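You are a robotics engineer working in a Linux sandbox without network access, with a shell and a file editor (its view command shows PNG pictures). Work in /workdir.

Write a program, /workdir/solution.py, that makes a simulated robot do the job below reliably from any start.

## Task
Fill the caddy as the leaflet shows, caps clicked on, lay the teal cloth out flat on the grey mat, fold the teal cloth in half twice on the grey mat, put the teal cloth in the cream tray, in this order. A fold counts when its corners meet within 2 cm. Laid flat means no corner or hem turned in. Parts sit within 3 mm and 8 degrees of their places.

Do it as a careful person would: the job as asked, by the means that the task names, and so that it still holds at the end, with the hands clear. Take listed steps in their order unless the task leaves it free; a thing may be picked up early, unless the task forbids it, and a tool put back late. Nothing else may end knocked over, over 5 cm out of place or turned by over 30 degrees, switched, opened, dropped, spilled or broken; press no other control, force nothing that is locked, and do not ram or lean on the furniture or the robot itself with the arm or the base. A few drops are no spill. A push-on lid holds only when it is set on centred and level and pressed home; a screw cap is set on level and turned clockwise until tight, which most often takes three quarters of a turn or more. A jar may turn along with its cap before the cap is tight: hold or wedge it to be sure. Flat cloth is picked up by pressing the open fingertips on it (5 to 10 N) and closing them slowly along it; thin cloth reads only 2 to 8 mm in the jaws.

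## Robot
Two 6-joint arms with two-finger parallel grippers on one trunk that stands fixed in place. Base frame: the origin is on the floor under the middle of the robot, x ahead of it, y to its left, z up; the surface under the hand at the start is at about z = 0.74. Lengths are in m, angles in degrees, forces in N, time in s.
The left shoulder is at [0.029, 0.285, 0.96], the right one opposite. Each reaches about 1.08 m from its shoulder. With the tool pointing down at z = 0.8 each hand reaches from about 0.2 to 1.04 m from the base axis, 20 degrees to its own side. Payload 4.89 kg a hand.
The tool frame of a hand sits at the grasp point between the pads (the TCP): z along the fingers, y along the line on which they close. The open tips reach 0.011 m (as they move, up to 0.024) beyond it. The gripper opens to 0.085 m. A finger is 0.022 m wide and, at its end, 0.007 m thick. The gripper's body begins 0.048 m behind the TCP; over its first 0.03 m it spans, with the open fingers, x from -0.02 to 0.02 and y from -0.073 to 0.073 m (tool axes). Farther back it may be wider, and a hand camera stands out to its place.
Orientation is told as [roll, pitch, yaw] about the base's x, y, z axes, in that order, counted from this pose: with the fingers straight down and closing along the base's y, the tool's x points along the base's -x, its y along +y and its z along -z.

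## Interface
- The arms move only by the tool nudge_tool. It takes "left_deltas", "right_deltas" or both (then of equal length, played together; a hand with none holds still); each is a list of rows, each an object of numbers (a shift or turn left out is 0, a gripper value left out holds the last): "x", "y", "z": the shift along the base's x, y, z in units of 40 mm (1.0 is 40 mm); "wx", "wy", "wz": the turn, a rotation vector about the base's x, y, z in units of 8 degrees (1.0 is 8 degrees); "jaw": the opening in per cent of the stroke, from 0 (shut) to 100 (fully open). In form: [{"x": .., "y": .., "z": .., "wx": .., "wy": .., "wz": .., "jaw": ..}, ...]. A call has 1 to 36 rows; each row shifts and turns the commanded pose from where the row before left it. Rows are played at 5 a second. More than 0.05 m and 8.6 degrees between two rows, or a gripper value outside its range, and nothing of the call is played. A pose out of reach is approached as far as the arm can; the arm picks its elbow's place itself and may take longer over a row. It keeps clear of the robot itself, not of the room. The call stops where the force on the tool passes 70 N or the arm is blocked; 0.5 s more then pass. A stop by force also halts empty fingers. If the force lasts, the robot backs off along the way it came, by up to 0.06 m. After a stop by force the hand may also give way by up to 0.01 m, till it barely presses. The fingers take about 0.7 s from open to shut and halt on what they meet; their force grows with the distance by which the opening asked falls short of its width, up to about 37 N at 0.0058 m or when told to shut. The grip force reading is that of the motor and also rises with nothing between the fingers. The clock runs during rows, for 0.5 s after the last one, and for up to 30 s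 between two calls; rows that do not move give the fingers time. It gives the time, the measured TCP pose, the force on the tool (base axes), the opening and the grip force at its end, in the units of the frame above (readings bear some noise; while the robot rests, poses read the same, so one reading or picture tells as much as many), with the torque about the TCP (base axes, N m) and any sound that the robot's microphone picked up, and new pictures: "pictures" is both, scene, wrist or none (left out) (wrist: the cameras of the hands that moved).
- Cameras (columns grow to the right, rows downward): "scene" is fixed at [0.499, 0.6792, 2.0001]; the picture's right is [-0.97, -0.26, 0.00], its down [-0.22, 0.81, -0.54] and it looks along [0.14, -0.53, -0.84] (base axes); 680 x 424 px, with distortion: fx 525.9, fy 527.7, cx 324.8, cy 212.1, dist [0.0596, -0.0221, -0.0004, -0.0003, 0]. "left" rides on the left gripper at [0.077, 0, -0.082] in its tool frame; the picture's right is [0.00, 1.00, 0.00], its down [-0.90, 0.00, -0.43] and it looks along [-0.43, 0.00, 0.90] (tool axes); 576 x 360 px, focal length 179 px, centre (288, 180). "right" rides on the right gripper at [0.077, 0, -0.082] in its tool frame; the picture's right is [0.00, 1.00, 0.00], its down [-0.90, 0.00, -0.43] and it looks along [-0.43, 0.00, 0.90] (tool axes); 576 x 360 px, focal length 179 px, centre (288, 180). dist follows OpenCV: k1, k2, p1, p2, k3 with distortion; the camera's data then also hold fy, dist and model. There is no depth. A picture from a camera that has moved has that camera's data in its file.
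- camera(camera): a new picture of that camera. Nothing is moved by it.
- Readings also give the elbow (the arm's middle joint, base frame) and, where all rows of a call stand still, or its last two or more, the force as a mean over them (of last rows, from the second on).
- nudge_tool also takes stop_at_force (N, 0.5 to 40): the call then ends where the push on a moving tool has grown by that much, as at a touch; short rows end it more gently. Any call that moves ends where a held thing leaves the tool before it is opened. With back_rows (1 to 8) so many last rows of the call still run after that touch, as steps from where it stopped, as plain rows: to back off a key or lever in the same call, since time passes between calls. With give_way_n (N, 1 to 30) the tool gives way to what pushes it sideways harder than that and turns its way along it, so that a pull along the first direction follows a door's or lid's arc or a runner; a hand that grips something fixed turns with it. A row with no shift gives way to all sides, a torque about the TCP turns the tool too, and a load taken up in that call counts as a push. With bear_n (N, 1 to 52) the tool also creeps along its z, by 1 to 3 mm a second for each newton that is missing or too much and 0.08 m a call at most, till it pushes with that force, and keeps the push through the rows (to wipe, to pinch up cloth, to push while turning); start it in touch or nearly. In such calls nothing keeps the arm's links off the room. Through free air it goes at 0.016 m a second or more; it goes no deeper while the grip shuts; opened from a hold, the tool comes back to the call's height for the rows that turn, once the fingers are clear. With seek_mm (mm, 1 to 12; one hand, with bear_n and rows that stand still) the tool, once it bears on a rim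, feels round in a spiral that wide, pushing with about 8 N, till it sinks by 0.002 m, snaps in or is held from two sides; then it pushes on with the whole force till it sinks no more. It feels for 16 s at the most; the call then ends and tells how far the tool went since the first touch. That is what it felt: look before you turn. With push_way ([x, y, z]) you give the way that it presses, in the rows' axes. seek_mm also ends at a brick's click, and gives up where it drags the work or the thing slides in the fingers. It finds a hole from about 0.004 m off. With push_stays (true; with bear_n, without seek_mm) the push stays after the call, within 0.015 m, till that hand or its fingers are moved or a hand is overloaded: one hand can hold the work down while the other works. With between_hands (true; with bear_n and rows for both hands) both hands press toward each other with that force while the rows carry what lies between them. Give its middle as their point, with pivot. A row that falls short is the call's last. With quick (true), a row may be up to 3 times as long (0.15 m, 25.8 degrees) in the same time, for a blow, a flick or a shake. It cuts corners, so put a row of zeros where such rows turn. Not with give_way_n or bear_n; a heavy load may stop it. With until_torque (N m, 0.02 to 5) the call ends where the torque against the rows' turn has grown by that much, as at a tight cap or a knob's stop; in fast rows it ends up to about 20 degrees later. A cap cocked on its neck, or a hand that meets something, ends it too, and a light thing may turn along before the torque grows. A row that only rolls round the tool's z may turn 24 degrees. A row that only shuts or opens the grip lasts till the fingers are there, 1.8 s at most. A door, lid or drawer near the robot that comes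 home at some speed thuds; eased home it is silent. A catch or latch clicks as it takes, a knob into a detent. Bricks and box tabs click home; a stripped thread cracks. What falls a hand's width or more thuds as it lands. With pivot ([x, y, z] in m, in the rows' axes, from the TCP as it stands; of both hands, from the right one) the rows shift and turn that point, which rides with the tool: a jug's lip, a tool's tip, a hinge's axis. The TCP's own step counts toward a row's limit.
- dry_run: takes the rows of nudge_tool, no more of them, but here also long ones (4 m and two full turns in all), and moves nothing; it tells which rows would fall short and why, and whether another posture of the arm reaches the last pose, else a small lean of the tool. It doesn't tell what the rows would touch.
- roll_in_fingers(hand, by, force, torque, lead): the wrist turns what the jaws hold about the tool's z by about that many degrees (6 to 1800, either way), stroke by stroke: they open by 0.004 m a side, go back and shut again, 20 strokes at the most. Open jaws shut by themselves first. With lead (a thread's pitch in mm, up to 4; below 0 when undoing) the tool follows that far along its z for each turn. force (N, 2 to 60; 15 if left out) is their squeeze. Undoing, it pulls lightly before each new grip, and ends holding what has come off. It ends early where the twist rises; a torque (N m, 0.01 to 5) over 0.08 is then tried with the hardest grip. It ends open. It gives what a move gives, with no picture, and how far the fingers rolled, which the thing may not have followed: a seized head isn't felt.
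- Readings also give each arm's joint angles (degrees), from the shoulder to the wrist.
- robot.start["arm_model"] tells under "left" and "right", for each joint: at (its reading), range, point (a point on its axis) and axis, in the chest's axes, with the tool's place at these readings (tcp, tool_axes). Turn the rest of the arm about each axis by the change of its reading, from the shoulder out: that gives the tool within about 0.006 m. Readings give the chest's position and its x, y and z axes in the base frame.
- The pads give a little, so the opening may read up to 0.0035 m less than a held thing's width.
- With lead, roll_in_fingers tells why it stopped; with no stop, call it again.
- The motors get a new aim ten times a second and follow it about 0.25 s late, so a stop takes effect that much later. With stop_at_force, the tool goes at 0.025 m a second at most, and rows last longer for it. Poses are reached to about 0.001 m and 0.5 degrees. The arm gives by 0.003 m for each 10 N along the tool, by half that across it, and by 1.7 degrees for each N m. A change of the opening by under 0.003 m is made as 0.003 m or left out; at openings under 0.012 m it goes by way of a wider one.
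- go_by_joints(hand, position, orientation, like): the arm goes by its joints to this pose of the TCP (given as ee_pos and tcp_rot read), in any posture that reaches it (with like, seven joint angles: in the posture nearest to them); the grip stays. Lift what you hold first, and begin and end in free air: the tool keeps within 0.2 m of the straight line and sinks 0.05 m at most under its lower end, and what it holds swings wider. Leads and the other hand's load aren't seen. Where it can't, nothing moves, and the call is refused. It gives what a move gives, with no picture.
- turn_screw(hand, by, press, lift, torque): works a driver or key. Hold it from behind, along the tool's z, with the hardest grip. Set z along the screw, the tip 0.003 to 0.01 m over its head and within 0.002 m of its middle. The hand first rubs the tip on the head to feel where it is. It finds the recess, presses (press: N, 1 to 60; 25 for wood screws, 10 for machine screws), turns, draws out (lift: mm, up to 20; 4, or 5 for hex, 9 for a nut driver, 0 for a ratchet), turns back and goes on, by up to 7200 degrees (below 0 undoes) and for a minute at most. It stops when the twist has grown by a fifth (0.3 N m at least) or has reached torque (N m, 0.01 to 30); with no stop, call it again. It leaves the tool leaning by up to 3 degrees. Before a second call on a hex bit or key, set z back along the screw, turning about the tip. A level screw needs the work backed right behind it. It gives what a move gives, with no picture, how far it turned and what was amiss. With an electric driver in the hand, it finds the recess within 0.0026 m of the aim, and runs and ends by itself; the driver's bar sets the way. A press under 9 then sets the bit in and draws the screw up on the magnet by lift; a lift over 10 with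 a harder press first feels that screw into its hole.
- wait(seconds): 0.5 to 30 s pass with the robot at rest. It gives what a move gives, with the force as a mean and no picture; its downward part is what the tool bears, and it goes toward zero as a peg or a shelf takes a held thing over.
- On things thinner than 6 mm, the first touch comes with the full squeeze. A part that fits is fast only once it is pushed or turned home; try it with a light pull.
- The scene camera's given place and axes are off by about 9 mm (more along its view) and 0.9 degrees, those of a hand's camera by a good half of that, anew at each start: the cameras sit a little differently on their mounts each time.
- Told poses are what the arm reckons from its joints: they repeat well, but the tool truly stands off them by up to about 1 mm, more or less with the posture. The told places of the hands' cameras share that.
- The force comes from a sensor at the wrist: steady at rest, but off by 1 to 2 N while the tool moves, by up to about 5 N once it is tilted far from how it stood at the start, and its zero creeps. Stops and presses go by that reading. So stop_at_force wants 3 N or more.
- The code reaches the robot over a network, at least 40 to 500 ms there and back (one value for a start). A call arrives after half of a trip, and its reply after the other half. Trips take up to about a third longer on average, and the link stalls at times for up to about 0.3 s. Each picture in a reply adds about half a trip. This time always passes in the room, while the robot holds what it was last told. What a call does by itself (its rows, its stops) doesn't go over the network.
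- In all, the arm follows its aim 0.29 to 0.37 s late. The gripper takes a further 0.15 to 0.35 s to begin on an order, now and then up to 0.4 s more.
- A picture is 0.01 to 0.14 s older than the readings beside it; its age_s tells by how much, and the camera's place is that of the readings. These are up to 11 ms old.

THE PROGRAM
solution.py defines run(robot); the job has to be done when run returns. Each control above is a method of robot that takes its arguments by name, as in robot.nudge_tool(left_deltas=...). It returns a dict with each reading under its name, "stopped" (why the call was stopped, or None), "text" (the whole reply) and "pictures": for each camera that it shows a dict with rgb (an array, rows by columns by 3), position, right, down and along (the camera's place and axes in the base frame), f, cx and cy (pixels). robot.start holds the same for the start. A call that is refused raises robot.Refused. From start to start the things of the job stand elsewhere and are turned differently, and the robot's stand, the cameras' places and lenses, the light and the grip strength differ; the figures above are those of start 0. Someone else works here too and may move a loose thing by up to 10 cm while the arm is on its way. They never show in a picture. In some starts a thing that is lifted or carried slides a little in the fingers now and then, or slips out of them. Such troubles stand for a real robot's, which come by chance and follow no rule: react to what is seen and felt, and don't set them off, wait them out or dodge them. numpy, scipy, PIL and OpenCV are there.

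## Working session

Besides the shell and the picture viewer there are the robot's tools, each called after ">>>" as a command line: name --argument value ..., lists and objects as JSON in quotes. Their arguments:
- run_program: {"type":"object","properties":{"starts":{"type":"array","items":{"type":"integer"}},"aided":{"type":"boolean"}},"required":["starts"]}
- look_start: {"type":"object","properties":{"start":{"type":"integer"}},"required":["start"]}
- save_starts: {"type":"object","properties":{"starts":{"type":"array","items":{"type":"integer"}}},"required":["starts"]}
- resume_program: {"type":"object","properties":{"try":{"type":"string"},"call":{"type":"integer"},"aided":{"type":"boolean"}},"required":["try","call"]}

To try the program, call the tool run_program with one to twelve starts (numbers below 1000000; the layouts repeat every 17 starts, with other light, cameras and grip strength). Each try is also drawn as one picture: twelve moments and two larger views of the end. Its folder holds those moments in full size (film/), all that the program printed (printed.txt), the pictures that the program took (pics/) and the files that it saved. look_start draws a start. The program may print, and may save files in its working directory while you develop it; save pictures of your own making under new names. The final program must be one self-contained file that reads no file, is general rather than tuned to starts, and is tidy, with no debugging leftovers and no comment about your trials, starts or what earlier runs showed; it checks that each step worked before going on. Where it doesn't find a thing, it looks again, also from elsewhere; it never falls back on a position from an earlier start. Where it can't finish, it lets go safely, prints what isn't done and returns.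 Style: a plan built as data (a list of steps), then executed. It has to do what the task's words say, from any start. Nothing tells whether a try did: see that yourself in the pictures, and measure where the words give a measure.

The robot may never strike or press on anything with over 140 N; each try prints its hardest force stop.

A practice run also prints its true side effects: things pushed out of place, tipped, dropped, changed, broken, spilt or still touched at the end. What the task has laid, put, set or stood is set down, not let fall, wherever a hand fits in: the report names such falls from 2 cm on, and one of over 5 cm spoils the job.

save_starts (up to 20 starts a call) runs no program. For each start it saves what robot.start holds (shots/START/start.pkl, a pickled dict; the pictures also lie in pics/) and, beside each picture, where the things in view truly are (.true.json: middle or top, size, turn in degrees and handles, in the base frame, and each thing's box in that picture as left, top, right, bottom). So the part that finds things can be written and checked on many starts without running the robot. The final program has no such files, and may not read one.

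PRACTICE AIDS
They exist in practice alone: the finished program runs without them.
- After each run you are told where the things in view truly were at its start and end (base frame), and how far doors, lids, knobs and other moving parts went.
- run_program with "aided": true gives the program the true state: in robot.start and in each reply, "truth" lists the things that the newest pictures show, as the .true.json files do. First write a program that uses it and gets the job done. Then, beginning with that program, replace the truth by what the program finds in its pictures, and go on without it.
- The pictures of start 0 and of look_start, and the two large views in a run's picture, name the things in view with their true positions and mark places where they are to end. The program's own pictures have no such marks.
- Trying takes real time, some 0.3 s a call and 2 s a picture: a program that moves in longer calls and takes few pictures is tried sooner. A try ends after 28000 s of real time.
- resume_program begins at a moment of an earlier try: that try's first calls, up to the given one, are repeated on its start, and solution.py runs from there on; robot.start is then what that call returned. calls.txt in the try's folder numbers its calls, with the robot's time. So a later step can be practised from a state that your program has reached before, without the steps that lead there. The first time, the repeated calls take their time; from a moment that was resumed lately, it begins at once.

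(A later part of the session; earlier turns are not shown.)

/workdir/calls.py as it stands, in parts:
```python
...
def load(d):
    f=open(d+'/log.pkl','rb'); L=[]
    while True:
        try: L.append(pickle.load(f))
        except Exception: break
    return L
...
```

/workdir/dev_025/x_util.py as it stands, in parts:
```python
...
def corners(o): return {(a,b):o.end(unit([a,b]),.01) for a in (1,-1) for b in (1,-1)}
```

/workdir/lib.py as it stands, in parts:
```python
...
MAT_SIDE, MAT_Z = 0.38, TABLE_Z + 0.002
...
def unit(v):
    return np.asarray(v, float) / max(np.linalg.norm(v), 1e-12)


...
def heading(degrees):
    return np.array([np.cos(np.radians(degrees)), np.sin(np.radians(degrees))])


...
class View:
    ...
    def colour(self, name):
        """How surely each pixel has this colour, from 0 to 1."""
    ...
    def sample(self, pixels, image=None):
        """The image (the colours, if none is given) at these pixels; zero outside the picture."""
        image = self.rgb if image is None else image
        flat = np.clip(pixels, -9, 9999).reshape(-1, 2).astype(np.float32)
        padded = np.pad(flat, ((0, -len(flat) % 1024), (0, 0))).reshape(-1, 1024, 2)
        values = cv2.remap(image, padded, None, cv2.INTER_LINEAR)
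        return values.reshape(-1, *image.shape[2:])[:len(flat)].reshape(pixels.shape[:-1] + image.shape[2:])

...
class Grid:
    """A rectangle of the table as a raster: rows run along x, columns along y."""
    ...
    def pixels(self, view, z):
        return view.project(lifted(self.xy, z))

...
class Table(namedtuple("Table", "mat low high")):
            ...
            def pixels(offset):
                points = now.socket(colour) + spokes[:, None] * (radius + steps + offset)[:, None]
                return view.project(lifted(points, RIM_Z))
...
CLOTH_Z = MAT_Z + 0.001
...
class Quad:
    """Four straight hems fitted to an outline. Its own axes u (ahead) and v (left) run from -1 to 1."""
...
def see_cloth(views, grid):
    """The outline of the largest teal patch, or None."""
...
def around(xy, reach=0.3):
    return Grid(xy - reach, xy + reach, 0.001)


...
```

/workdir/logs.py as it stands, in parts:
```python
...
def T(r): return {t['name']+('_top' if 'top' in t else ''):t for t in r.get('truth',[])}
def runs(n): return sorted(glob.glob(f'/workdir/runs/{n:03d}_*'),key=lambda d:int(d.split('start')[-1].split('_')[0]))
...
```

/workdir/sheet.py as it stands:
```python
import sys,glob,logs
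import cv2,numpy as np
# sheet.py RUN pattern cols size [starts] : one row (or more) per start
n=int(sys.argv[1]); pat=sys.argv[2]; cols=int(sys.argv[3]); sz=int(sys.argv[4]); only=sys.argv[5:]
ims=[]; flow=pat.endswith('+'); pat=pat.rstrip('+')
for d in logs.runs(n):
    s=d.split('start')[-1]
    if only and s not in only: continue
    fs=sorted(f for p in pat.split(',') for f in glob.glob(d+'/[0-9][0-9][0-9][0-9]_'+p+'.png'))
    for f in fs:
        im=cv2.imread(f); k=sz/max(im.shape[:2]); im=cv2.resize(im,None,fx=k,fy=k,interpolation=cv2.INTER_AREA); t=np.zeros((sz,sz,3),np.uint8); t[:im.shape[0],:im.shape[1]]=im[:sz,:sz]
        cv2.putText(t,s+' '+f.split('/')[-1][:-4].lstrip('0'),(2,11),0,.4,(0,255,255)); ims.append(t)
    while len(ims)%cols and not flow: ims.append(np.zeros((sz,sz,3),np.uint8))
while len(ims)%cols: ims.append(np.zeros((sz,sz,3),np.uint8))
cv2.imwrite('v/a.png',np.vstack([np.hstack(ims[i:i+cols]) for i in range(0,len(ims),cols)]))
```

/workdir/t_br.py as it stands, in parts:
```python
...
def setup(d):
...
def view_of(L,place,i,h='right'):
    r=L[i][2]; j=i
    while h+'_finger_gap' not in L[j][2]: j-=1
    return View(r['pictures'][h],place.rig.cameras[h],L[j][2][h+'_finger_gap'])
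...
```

```bash
cd /workdir && cat > t_curl.py <<'E'
import re,glob,sys
for run in sys.argv[1:]:
  for f in sorted(glob.glob(f'/workdir/runs/{run}_*/log.txt')):
    out=[]; hd=''
    for l in open(f):
        if not l.startswith('# '): continue
        l=l.replace('np.float64','').replace('array',''); w=l.split(); k=w[2]
        if k=='stretch': hd='('+''.join(f'{a}{b}' for a,b,c in re.findall(r"'(.)': \((\d), (\d+)\)",l))+')'
        elif k=='TRUE' and w[3]=='laid':
            z=re.findall(r'\[([-\d ]+)\]',l)[-1].split()
            if float(w[5])>.7: out.append(hd+w[5]+'['+' '.join(z)+']'); hd=''
        elif k=='TAUTEN': out.append('T')
        elif k=='DONE' and w[3]=='lay_flat': out.append('OK'); break
    if out: print(f.split('/')[-2].replace('_start',':'),' '.join(out))
E
python3 t_curl.py 02 01 037 044 048 0{10..36}| cut -c1-260
```

```text
037:10 (l3r2)0.98[2 4 1 1] T 0.98[1 4 1 1] OK
037:11 (l3r2)0.82[8 1 1 10] (l3r0)0.99[1 7 10 13] T 1.0[1 6 10 13] OK
037:12 (l3r2)0.96[2 1 1 5] T 0.99[3 1 1 2] OK
037:13 (l2r3)0.74[4 2 1 1] (l2r3)0.78[1 6 13 1] (l3r0)0.99[1 1 8 1] T 1.0[1 1 9 1] OK
037:14 (l3r2)0.88[10 1 18 1] T 0.87[2 1 12 1] T 0.93[2 2 9 1] (l2r1)1.0[1 1 4 1] T 1.0[1 1 5 1] OK
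037:15 (l2r1)1.0[2 1 1 11] T 1.0[2 1 1 11] OK
037:2 (l3r2)0.96[5 1 1 1] 0.96[5 1 1 1] 0.96[5 1 1 1] 0.96[5 1 1 1] 0.96[5 1 1 1] 0.96[5 1 1 1] 0.96[5 1 1 1] 0.96[5 1 1 1]
037:4 (l2r3)0.97[1 1 9 8] T 0.91[1 1 9 7] (l2r3)0.94[1 1 4 1] T 0.98[1 1 4 1] (l1r0)0.72[1 3 5 1]
037:5 (l2r3)0.92[1 13 2 1] T 0.91[1 12 3 1] T 0.91[1 12 4 1] (l2r3)0.94[1 12 3 1] T (l2r1)0.97[1 1 1 12] T 1.0[1 1 1 12] OK
037:7 (l3r2)0.97[3 1 1 11] T 0.99[3 1 1 11] OK
037:8 (l2r1)0.83[3 1 16 1] (l1r0)1.0[1 1 1 1] T 1.0[1 1 1 1] OK
044:47 (l2r1)0.92[1 1 3 2] (l1r0)0.97[1 1 1 29] (l1r0)0.99[1 1 1 25] T 1.0[1 1 1 25] OK
044:48 (l3r0)0.79[4 6 1 21] (l0r1)0.98[1 1 6 20] T 1.0[1 1 5 20] OK
044:49 (l2r3)0.75[1 1 7 1] (l3r0)0.99[1 7 10 1] T 1.0[1 4 10 1] (l3r0)1.0[1 9 10 1] T 1.0[1 9 10 1] OK
044:50 (l2r1)0.85[4 1 15 4] (l1r0)1.0[2 1 1 3] T 1.0[2 1 1 3] OK
044:51 (l3r2)1.0[18 6 1 1] T 1.0[17 6 1 1] (l3r2)0.96[17 6 1 1] (l3r2)1.0[18 7 1 1] T 1.0[16 8 1 1] OK
044:52 (l2r3)0.72[1 1 2 8]
044:53 (l3r2)0.84[2 1 1 2] 0.84[2 1 1 2] 0.84[2 1 1 2] (l0r3)1.0[3 1 1 1] T 1.0[4 1 1 1] OK
044:55 (l3r0)1.0[1 1 3 1] T 1.0[1 2 2 1] OK
044:56 (l2r3)0.92[1 4 1 1] (l3r0)0.97[1 11 1 1] T 0.96[1 11 1 1] (l3r0)0.96[1 2 1 1] T 0.97[1 2 1 1] (l3r0)0.96[1 3 1 1] T 0.96[1 3 1 1] (l3r0)0.94[1 2 1 1]
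044:57 (l3r2)1.0[5 1 1 2] T 1.0[5 1 1 2] OK
044:58 (l3r2)0.88[3 1 1 16] (l2r1)0.98[3 1 1 8] T 0.98[3 1 1 12] OK
048:59 (l2r3)0.89[1 5 2 25]
048:60 (l2r1)0.79[1 15 6 5] (l1r0)1.0[1 14 1 16] T 1.0[1 7 1 1] (l1r0)1.0[1 8 1 16] T 1.0[1 6 1 4] (l1r0)1.0[1 8 1 12] T
048:62 (l0r3)0.98[12 1 1 1] T 0.96[1 1 1 1] (l0r3)0.96[2 1 1 1] (l0r3)0.95[1 1 1 1]
048:63 (l2r3)0.99[1 10 3 1] T 0.97[1 10 2 1] OK
048:64 (l2r3)0.76[1 1 1 1] (l3r0)1.0[1 1 9 1] T 1.0[1 2 6 1] OK
048:65 (l3r2)0.87[12 1 1 2] (l2r1)1.0[7 1 1 5] T 0.99[3 2 1 1] OK
048:66 (l2r3)1.0[1 18 3 1] T 0.98[1 1 3 1] (l2r3)1.0[1 1 2 1] T 0.99[1 8 2 1] OK
048:68 (l3r2)0.83[9 1 1 1] (l2r1)1.0[13 1 1 3] T 0.99[7 3 1 2] OK
048:69 (l2r1)0.98[1 1 1 15] T 0.98[3 1 1 12] OK
048:70 (l3r2)0.86[5 8 1 1] 0.86[5 8 1 1] (l0r3)0.99[1 5 1 1] T 0.98[1 3 1 1] OK
026:0 (l3r2)1.0[6 3 1 1] 1.0[5 3 1 1]
026:1 (l3r0)0.94[7 14 12 1] 0.97[3 14 11 1]
026:11 (l0r1)0.97[1 27 7 10] (l3r2)0.85[4 7 1 11] (l0r1)0.93[1 11 10 8] (l3r2)0.96[12 12 1 6] 0.98[9 10 1 5]
026:15 (l1r0)0.98[1 1 1 1] 0.9[1 1 1 1] (l2r3)0.95[12 14 11 11] 0.95[11 14 11 10] 0.95[11 13 11 9] (l1r0)0.95[1 1 1 1] 0.92[1 1 1 1] 0.96[1 1 1 1]
026:16 (l3r2)1.0[1 1 1 14] 1.0[1 1 1 14]
026:2 (l3r2)0.98[13 1 1 1] 0.99[12 1 1 1]
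026:3 (l3r2)1.0[3 1 1 11] 1.0[4 1 1 11]
026:4 (l3r0)0.78[1 1 1 1] (l3r0)0.77[4 1 1 1] (l2r1)0.89[7 10 1 9] 0.94[6 10 1 7] (l2r1)0.98[6 10 1 12] 0.98[9 10 1 15]
026:5 (l2r1)0.84[5 1 6 1] (l3)0.98[1 21 1 1] 0.98[1 21 1 1]
026:6 (l3r2)1.0[6 1 1 1] 1.0[6 1 1 1]
026:8 (l2r3)1.0[8 10 10 14] 1.0[7 10 10 14]
026:9 (l3r2)1.0[14 1 2 11] 1.0[14 1 2 11]
```

```bash
cd /workdir && cp -r dev dev_048 && cat logs.py mk.sh && cat t_br.py | head -40
```

```text
import pickle,cv2,glob,numpy as np
def load(d):
    out=[]
    with open(d+'/log.pkl','rb') as f:
        while True:
            try: e=pickle.load(f)
            except Exception: break
            for p in (e[2].get('pictures') or {}).values():
                if 'png' in p: p['rgb']=cv2.imdecode(p.pop('png'),1)
            out.append(e)
    return out
def T(r): return {t['name']+('_top' if 'top' in t else ''):t for t in r.get('truth',[])}
def runs(n): return sorted(glob.glob(f'/workdir/runs/{n:03d}_*'),key=lambda d:int(d.split('start')[-1].split('_')[0]))
def bgr(v): return np.clip(v.rgb,0,255).astype(np.uint8)[:,:,::-1].copy()
#!/bin/bash
# usage: mk.sh main-file...   (development build with logging)
cd /workdir; cat dev/[a-m]_*.py > lib.py; cat lib.py "$@" dev/devlog.py > solution.py; python3 -m py_compile solution.py
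printf 'def note(*a): print(*a)\ndef keep(n,i): cv2.imwrite("/workdir/v/k_"+n+".png",i)\n' >> lib.py
import logs,cv2,numpy as np,lib
from lib import *
def setup(d):
    L=logs.load(d)
    class Fake:
        start=L[0][2]; n=0
        def __getattr__(s,name):
            def call(**k):
                s.n+=1; return L[s.n][2]
            return call
    lib.note=lambda *a:None
    place=Workplace(Fake()); get_bearings(place); return L,place
def view_of(L,place,i,h='right'):
    r=L[i][2]; j=i
    while h+'_finger_gap' not in L[j][2]: j-=1
    return View(r['pictures'][h],place.rig.cameras[h],L[j][2][h+'_finger_gap'])
if __name__=='__main__':
  ims=[]
  for s,idx in ((23,(220,222,218)),(24,(220,222,224,226))):
    L,place=setup(f'runs/042_start{s}'); thing=TOOLS[3]
    for i in range(16,len(L)):
        r=L[i][2]
        if not r.get('pictures') or 'lens brush' not in logs.T(r): continue
        v=view_of(L,place,i); foot=at(logs.T(r)['lens brush']['centre'],TABLE_Z)
        d=dist(foot,v.origin)
        if d>.3 or len(ims)>=(5 if s==23 else 10) or i%3: continue
        u,w=v.project(foot+.035*UP).astype(int)
        if not(30<u<540 and 30<w<330): continue
        im=cv2.resize(logs.bgr(v)[w-30:w+30,u-30:u+30],(240,240),interpolation=cv2.INTER_CUBIC)
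        for z,rad in ((0,11),(39,11),(42,9),(62,10),(69,8)):
            pts=np.array([foot+at(heading(a)*rad/1000,z/1000) for a in range(0,360,20)])
            for p in (v.project(pts)-[u-30,w-30]+.5)*4: cv2.circle(im,tuple(p.astype(int)),1,(0,255,255))
        ims.append(im)
  while len(ims)<10: ims.append(ims[0]*0)
  cv2.imwrite('v/a.png',np.vstack([np.hstack(ims[:5]),np.hstack(ims[5:10])]))
```

```bash
cd /workdir && ./mk.sh dev/x_util.py dev/x_g2.py && cat > t_curl2.py <<'E'
import re,sys,glob,pickle
from t_br import *
out=[]
for run in (37,44,48):
  for d in logs.runs(run):
    ns=[int(l.split()[1]) for l in open(d+'/log.txt') if re.match(r'# \d+ TRUE laid \S+ (0.9[6-9]|1.0)',l)]
    if not ns: continue
    try: L,place=setup(d)
    except Exception as e: print(d,e); continue
    for n in ns[:4]:
        try: views=[view_of(L,place,n-1,'left'),view_of(L,place,n,'right')]
        except Exception: continue
        out.append((d[-13:],n,views,place.mat,np.array(logs.T(L[n][2])['teal cloth']['own_corners'])))
pickle.dump(out,open('/tmp/curl.pkl','wb')); print(len(out))
E
python3 t_curl2.py && cat > t_curl3.py <<'E'
import pickle; from lib import *
rows=[]
for d,n,views,mat,c in pickle.load(open('/tmp/curl.pkl','rb')):
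    o=see_cloth(views,around(c[:,:2].mean(0),.22)); q=Quad(o,mat.yaw)
    for k in (0,3):
        corner=q.corners[k]; out=unit(corner-q.centre); z=c[np.argmin(np.linalg.norm(c[:,:2]-corner,axis=1)),2]-MAT_Z
        g=Grid(corner-.04,corner+.04,.0005); f=[]
        for v in views:
            m=v.sample(g.pixels(v,CLOTH_Z),v.colour('teal'))>.5
            f.append(np.percentile((g.xy[m]-corner)@out,99.9) if m.any() else np.nan)
        if k==3: f=f[::-1]
        rows.append((z*1000,f[0]*1000,f[1]*1000,q.lacks[k]*1000,d,n))
for r in sorted(rows,key=lambda r:-r[0])[:60]: print('%.0f near %.1f far %.1f diff %.1f lack %.1f'%(r[0],r[1],r[2],r[2]-r[1],r[3]),r[4],r[5])
a=np.array([r[:4] for r in rows]); lo=a[a[:,0]<3]; print(len(lo),lo.mean(0),lo.std(0),(lo[:,2]-lo[:,1]).std(),np.sort(lo[:,2]-lo[:,1])[-6:],np.sort(lo[:,2])[-6:])
E
python3 t_curl3.py
```

```text
76
29 near -2.3 far 10.0 diff 12.3 lack 4.7 s/044_start47 456
25 near -7.4 far 3.0 diff 10.4 lack 8.9 s/044_start47 489
25 near -8.8 far 1.5 diff 10.3 lack 10.4 s/044_start47 502
20 near -5.5 far -0.0 diff 5.5 lack 5.9 s/044_start48 366
20 near -6.0 far 0.7 diff 6.7 lack 5.8 s/044_start48 379
18 near -2.6 far 2.1 diff 4.7 lack 4.3 s/044_start51 382
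18 near -5.6 far -1.6 diff 4.1 lack 6.0 s/044_start51 461
18 near -4.2 far 1.3 diff 5.5 lack 4.0 s/048_start66 114
17 near -3.3 far 2.3 diff 5.6 lack 4.6 s/044_start51 395
17 near 0.9 far 6.6 diff 5.8 lack 3.0 s/044_start51 428
16 near -2.1 far 6.0 diff 8.1 lack 2.7 s/048_start60 151
16 near -4.9 far 2.5 diff 7.4 lack 5.8 s/048_start60 211
15 near -6.8 far -2.3 diff 4.6 lack 6.8 s/048_start69 182
13 near 2.4 far 8.8 diff 6.4 lack 2.4 s/048_start68 126
12 near -1.4 far 1.8 diff 3.2 lack 2.0 ns/037_start5 367
12 near -4.5 far -1.4 diff 3.1 lack 4.9 ns/037_start5 380
12 near -3.7 far -0.7 diff 3.0 lack 4.1 s/044_start58 362
12 near -4.2 far -0.6 diff 3.6 lack 4.5 s/048_start69 209
11 near -3.9 far 0.3 diff 4.2 lack 3.7 s/037_start15 121
11 near -3.5 far -0.3 diff 3.2 lack 3.6 s/037_start15 134
11 near -0.5 far 4.2 diff 4.7 lack -1.0 s/044_start56 439
11 near 0.1 far 4.6 diff 4.5 lack 1.1 s/044_start56 452
10 near 0.4 far 3.5 diff 3.1 lack -0.7 s/037_start11 261
10 near 1.1 far 3.5 diff 2.4 lack -1.3 s/037_start11 274
10 near -0.7 far 6.2 diff 6.9 lack -1.0 s/044_start49 346
10 near -0.4 far 5.7 diff 6.2 lack -1.1 s/044_start49 359
10 near 0.7 far 6.8 diff 6.1 lack -0.2 s/044_start49 392
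10 near -0.1 far 5.9 diff 6.0 lack -0.3 s/044_start49 405
10 near -1.4 far 0.3 diff 1.7 lack 2.2 s/048_start63 131
10 near -5.9 far -4.6 diff 1.3 lack 6.5 s/048_start63 159
9 near -3.5 far -0.4 diff 3.1 lack 3.6 s/037_start13 389
9 near -4.6 far -2.1 diff 2.4 lack 5.6 s/044_start49 392
9 near -5.3 far -2.5 diff 2.8 lack 5.7 s/044_start49 405
9 near -0.1 far 4.8 diff 4.8 lack 1.5 s/048_start64 126
8 near -4.6 far -1.8 diff 2.8 lack 4.5 s/037_start13 376
8 near -7.8 far -5.3 diff 2.5 lack 8.0 s/044_start58 349
8 near -5.9 far -4.8 diff 1.1 lack 6.3 s/048_start66 201
7 near -4.2 far -1.0 diff 3.3 lack 4.2 s/037_start11 261
7 near -15.8 far -14.1 diff 1.7 lack 16.2 s/044_start49 346
7 near -0.3 far 5.2 diff 5.5 lack -0.5 s/044_start51 461
7 near -0.3 far 1.3 diff 1.6 lack -0.7 s/048_start65 172
7 near -1.2 far 3.5 diff 4.7 lack 3.1 s/048_start68 153
6 near -4.0 far -0.0 diff 4.0 lack 4.0 s/037_start11 274
6 near -2.8 far -1.3 diff 1.5 lack 2.9 s/044_start48 366
6 near 2.4 far 6.4 diff 4.0 lack -1.0 s/044_start51 382
6 near 3.2 far 7.8 diff 4.6 lack -2.1 s/044_start51 395
6 near -3.0 far 1.5 diff 4.5 lack 3.0 s/044_start51 428
6 near -4.3 far -0.4 diff 3.9 lack 4.8 s/048_start64 153
5 near -7.9 far -5.2 diff 2.7 lack 11.2 ns/037_start2 96
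5 near -8.4 far -4.4 diff 4.0 lack 11.9 ns/037_start2 102
5 near -8.3 far -4.4 diff 4.0 lack 11.7 ns/037_start2 108
5 near -8.9 far -5.6 diff 3.3 lack 11.5 ns/037_start2 114
5 near -2.8 far -2.5 diff 0.4 lack 3.0 s/044_start48 379
5 near 0.3 far 2.0 diff 1.7 lack -0.6 s/044_start55 520
5 near -3.9 far -1.2 diff 2.7 lack 4.0 s/044_start57 425
5 near -4.6 far -1.2 diff 3.3 lack 4.1 s/044_start57 438
5 near -3.5 far -0.3 diff 3.2 lack 4.5 s/048_start65 172
5 near -4.9 far -2.6 diff 2.3 lack 4.8 s/048_start70 190
4 near -1.4 far 0.4 diff 1.8 lack 1.3 s/037_start10 172
4 near -1.1 far 1.1 diff 2.1 lack 1.1 s/037_start10 185
77 [ 1.12987013 -4.53535583 -4.17052379  5.32049862] [0.3361605  4.14465032 4.2223126  3.80424163] 1.9373538844054972 [3.73002355 3.88691621 4.24247133 5.13327346 5.79084132 6.11769389] [0.88735344 1.35873476 2.62227378 3.96819867 4.01340495 5.60695372]
```

```bash
cd /workdir && cat > t_curl3.py <<'E'
import pickle; from lib import *
rows=[]
for d,n,views,mat,c in pickle.load(open('/tmp/curl.pkl','rb')):
    o=see_cloth(views,around(c[:,:2].mean(0),.22)); q=Quad(o,mat.yaw)
    os_=[see_cloth([v],around(o.centre,.22)) for v in views]; qs=[Quad(x,mat.yaw) for x in os_]
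    for k in (0,3):
        corner=q.corners[k]; out=unit(corner-q.centre); z=c[np.argmin(np.linalg.norm(c[:,:2]-corner,axis=1)),2]-MAT_Z
        f=[((x.points-y.corners[k])@out).max() for x,y in zip(os_,qs)]
        side=heading(mat.yaw+(90 if k==0 else -90))
        g=Grid(corner-.04,corner+.04,.0005); a=[]; 
        for v in views:
            m=v.sample(g.pixels(v,CLOTH_Z),v.colour('teal'))
            w=np.clip(1+((g.xy-corner)@out)/.025,0,1)
            a.append((m*(w>0)).sum()*.25)
        p=[((x.points-corner)@out).max() for x in os_]
        if k==3: f=f[::-1]; a=a[::-1]; p=p[::-1]
        rows.append((z*1000,(f[1]-f[0])*1000,(p[1]-p[0])*1000,a[1]-a[0],f[1]*1000,d,n))
a=np.array([r[:5] for r in rows])
for lo,hi in ((0,3),(3,7),(7,11),(11,15),(15,19),(19,40)):
    s=a[(a[:,0]>=lo)&(a[:,0]<hi)]; print(lo,hi,len(s),' | '.join('%.1f±%.1f [%.1f %.1f]'%(s[:,j].mean(),s[:,j].std(),s[:,j].min(),s[:,j].max()) for j in range(1,5)))
E
python3 t_curl3.py
```

```text
0 3 77 -2.4±2.4 [-7.4 3.5] | 0.4±1.9 [-4.1 6.1] | 31.1±88.2 [-119.3 314.0] | -6.3±4.5 [-19.7 7.2]
3 7 33 -0.8±2.6 [-6.1 3.8] | 2.1±1.5 [-0.8 4.8] | 71.6±71.2 [-84.7 207.1] | -4.2±4.4 [-21.5 1.6]
7 11 20 0.2±1.5 [-2.2 3.9] | 3.5±1.8 [1.0 7.1] | 100.8±87.3 [-18.3 251.7] | -2.1±4.6 [-17.2 3.4]
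11 15 9 0.4±1.4 [-1.7 2.9] | 4.0±1.0 [2.9 6.2] | 95.5±47.6 [24.2 182.0] | -0.8±3.0 [-4.0 6.0]
15 19 8 2.3±3.1 [-2.8 5.9] | 5.7±1.4 [3.6 8.0] | 142.5±60.8 [77.4 239.3] | -0.3±3.1 [-7.9 2.4]
19 40 5 2.7±4.7 [-4.0 10.1] | 9.0±2.8 [4.9 12.5] | 350.6±136.0 [229.5 615.8] | -2.5±5.6 [-9.0 7.7]
```

```bash
cd /workdir && for d in 044_start53 048_start70; do grep -B5 -E "LOST the hand doesn't get" runs/$d/log.txt | cut -c1-420; done; grep -h -E '^# [0-9]+ hem ' runs/04[48]_*/log.txt | sed 's/np.float64//g' | awk '{print $4,$5}' | tr -d '[],()' | awk '{printf "%d/%d ",$1,$2}'
```

```text
# 311 quad [0.299  0.2608 0.2956 0.2398] 0.0063 [0.0117 0.0027 0.0031 0.0068] 3.1 -1 [-0.0272 -0.0014]
# 311 TRUE laid 0.0751 0.84 [256, 297, 236, 282, 377, 382] [2 1 1 2] 0.774
# 311 TRUE hem 0.0751 0.84 [256, 297, 236, 282, 377, 382] [2 1 1 2] 0.774
# 311 hem [1.2490911108847058, -2.016070991926483]
312 609.6 nudge fly<capped  L [0.6989, 0.0183, 0.8849] [0.1, 0.2, 1.0] F[-0.4, 0.4, -0.1] g0.0479 0.1 R [0.9082, -0.0134, 0.8801] [-0.1, -12.8, -1.6] F[1.0, -0.5, 0.0] g0.0479 0.1 left hand out of reach, approached as far as the arm can: row 6 (row 6: the arm would meet the other arm; short by 0.009 m and 0.0 degrees)
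# 312 LOST the hand doesn't get to the cloth
--
# 317 quad [0.2984 0.2611 0.2967 0.24  ] 0.0062 [0.0114 0.0021 0.0037 0.0074] 3.1 -1 [-0.0272 -0.0016]
# 317 TRUE laid 0.0751 0.84 [256, 297, 236, 282, 377, 382] [2 1 1 2] 0.774
# 317 TRUE hem 0.0751 0.84 [256, 297, 236, 282, 377, 382] [2 1 1 2] 0.774
# 317 hem [-1.4112200697149433, 1.2580323137466678]
318 625.0 nudge fly<capped  L [0.9253, -0.0051, 0.8638] [-2.3, -19.1, -0.5] F[-1.1, 0.0, -0.2] g0.0479 0.0 R [0.684, -0.0188, 0.8601] [-0.2, 0.4, 1.1] F[0.3, -0.3, 0.8] g0.0479 0.1 left hand out of reach, approached as far as the arm can: row 8 (row 8: the arm would meet the other arm; short by 0.007 m and 1.0 degrees)
# 318 LOST the hand doesn't get to the cloth
# 147 quad [0.2913 0.2441 0.2881 0.2639] 0.0064 [ 0.0042 -0.0026  0.0036  0.0117] 1.5 3 [-0.0285 -0.0161]
# 147 TRUE laid 0.0747 0.86 [230, 291, 227, 286, 368, 369] [5 8 1 1] 0.757
# 147 TRUE hem 0.0747 0.86 [230, 291, 227, 286, 368, 369] [5 8 1 1] 0.757
# 147 hem [3.7199660765103744, 13.260395610360547]
148 294.6 nudge fly<capped  L [0.696, -0.0097, 0.8774] [0.0, 0.1, 2.8] F[0.0, -0.4, -0.4] g0.0481 0.0 R [0.9259, -0.0225, 0.859] [0.7, -14.7, 13.3] F[-1.2, -0.1, 0.1] g0.0481 0.1 left hand out of reach, approached as far as the arm can: row 7 (row 7: the arm would meet the other arm; short by 0.033 m and 0.0 degrees)
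# 148 LOST the hand doesn't get to the cloth
3/0 -91/89 4/3 3/2 -87/-268 -7/-7 -88/88 -84/-265 3/1 1/-2 -1/1 -139/2 5/2 -88/88 -88/89 -88/87 -89/87 0/-1 11/4 -87/88 -87/86 -84/70 -88/-269 -88/-269 -4/0 0/0 -89/86 3/3 3/13 8/5 
```

```bash
cd /workdir && python3 sheet.py 48 'hem+' 6 300 64 65 68 70 && cp v/a.png v/b.png; python3 sheet.py 44 'hem+' 6 300 53 48 50 58 && python3 - <<'E'
import cv2,numpy as np
a=cv2.imread('/workdir/v/a.png'); b=cv2.imread('/workdir/v/b.png'); cv2.imwrite('/workdir/v/a.png',np.vstack([b,a]))
E
```

```text
(no output)
```

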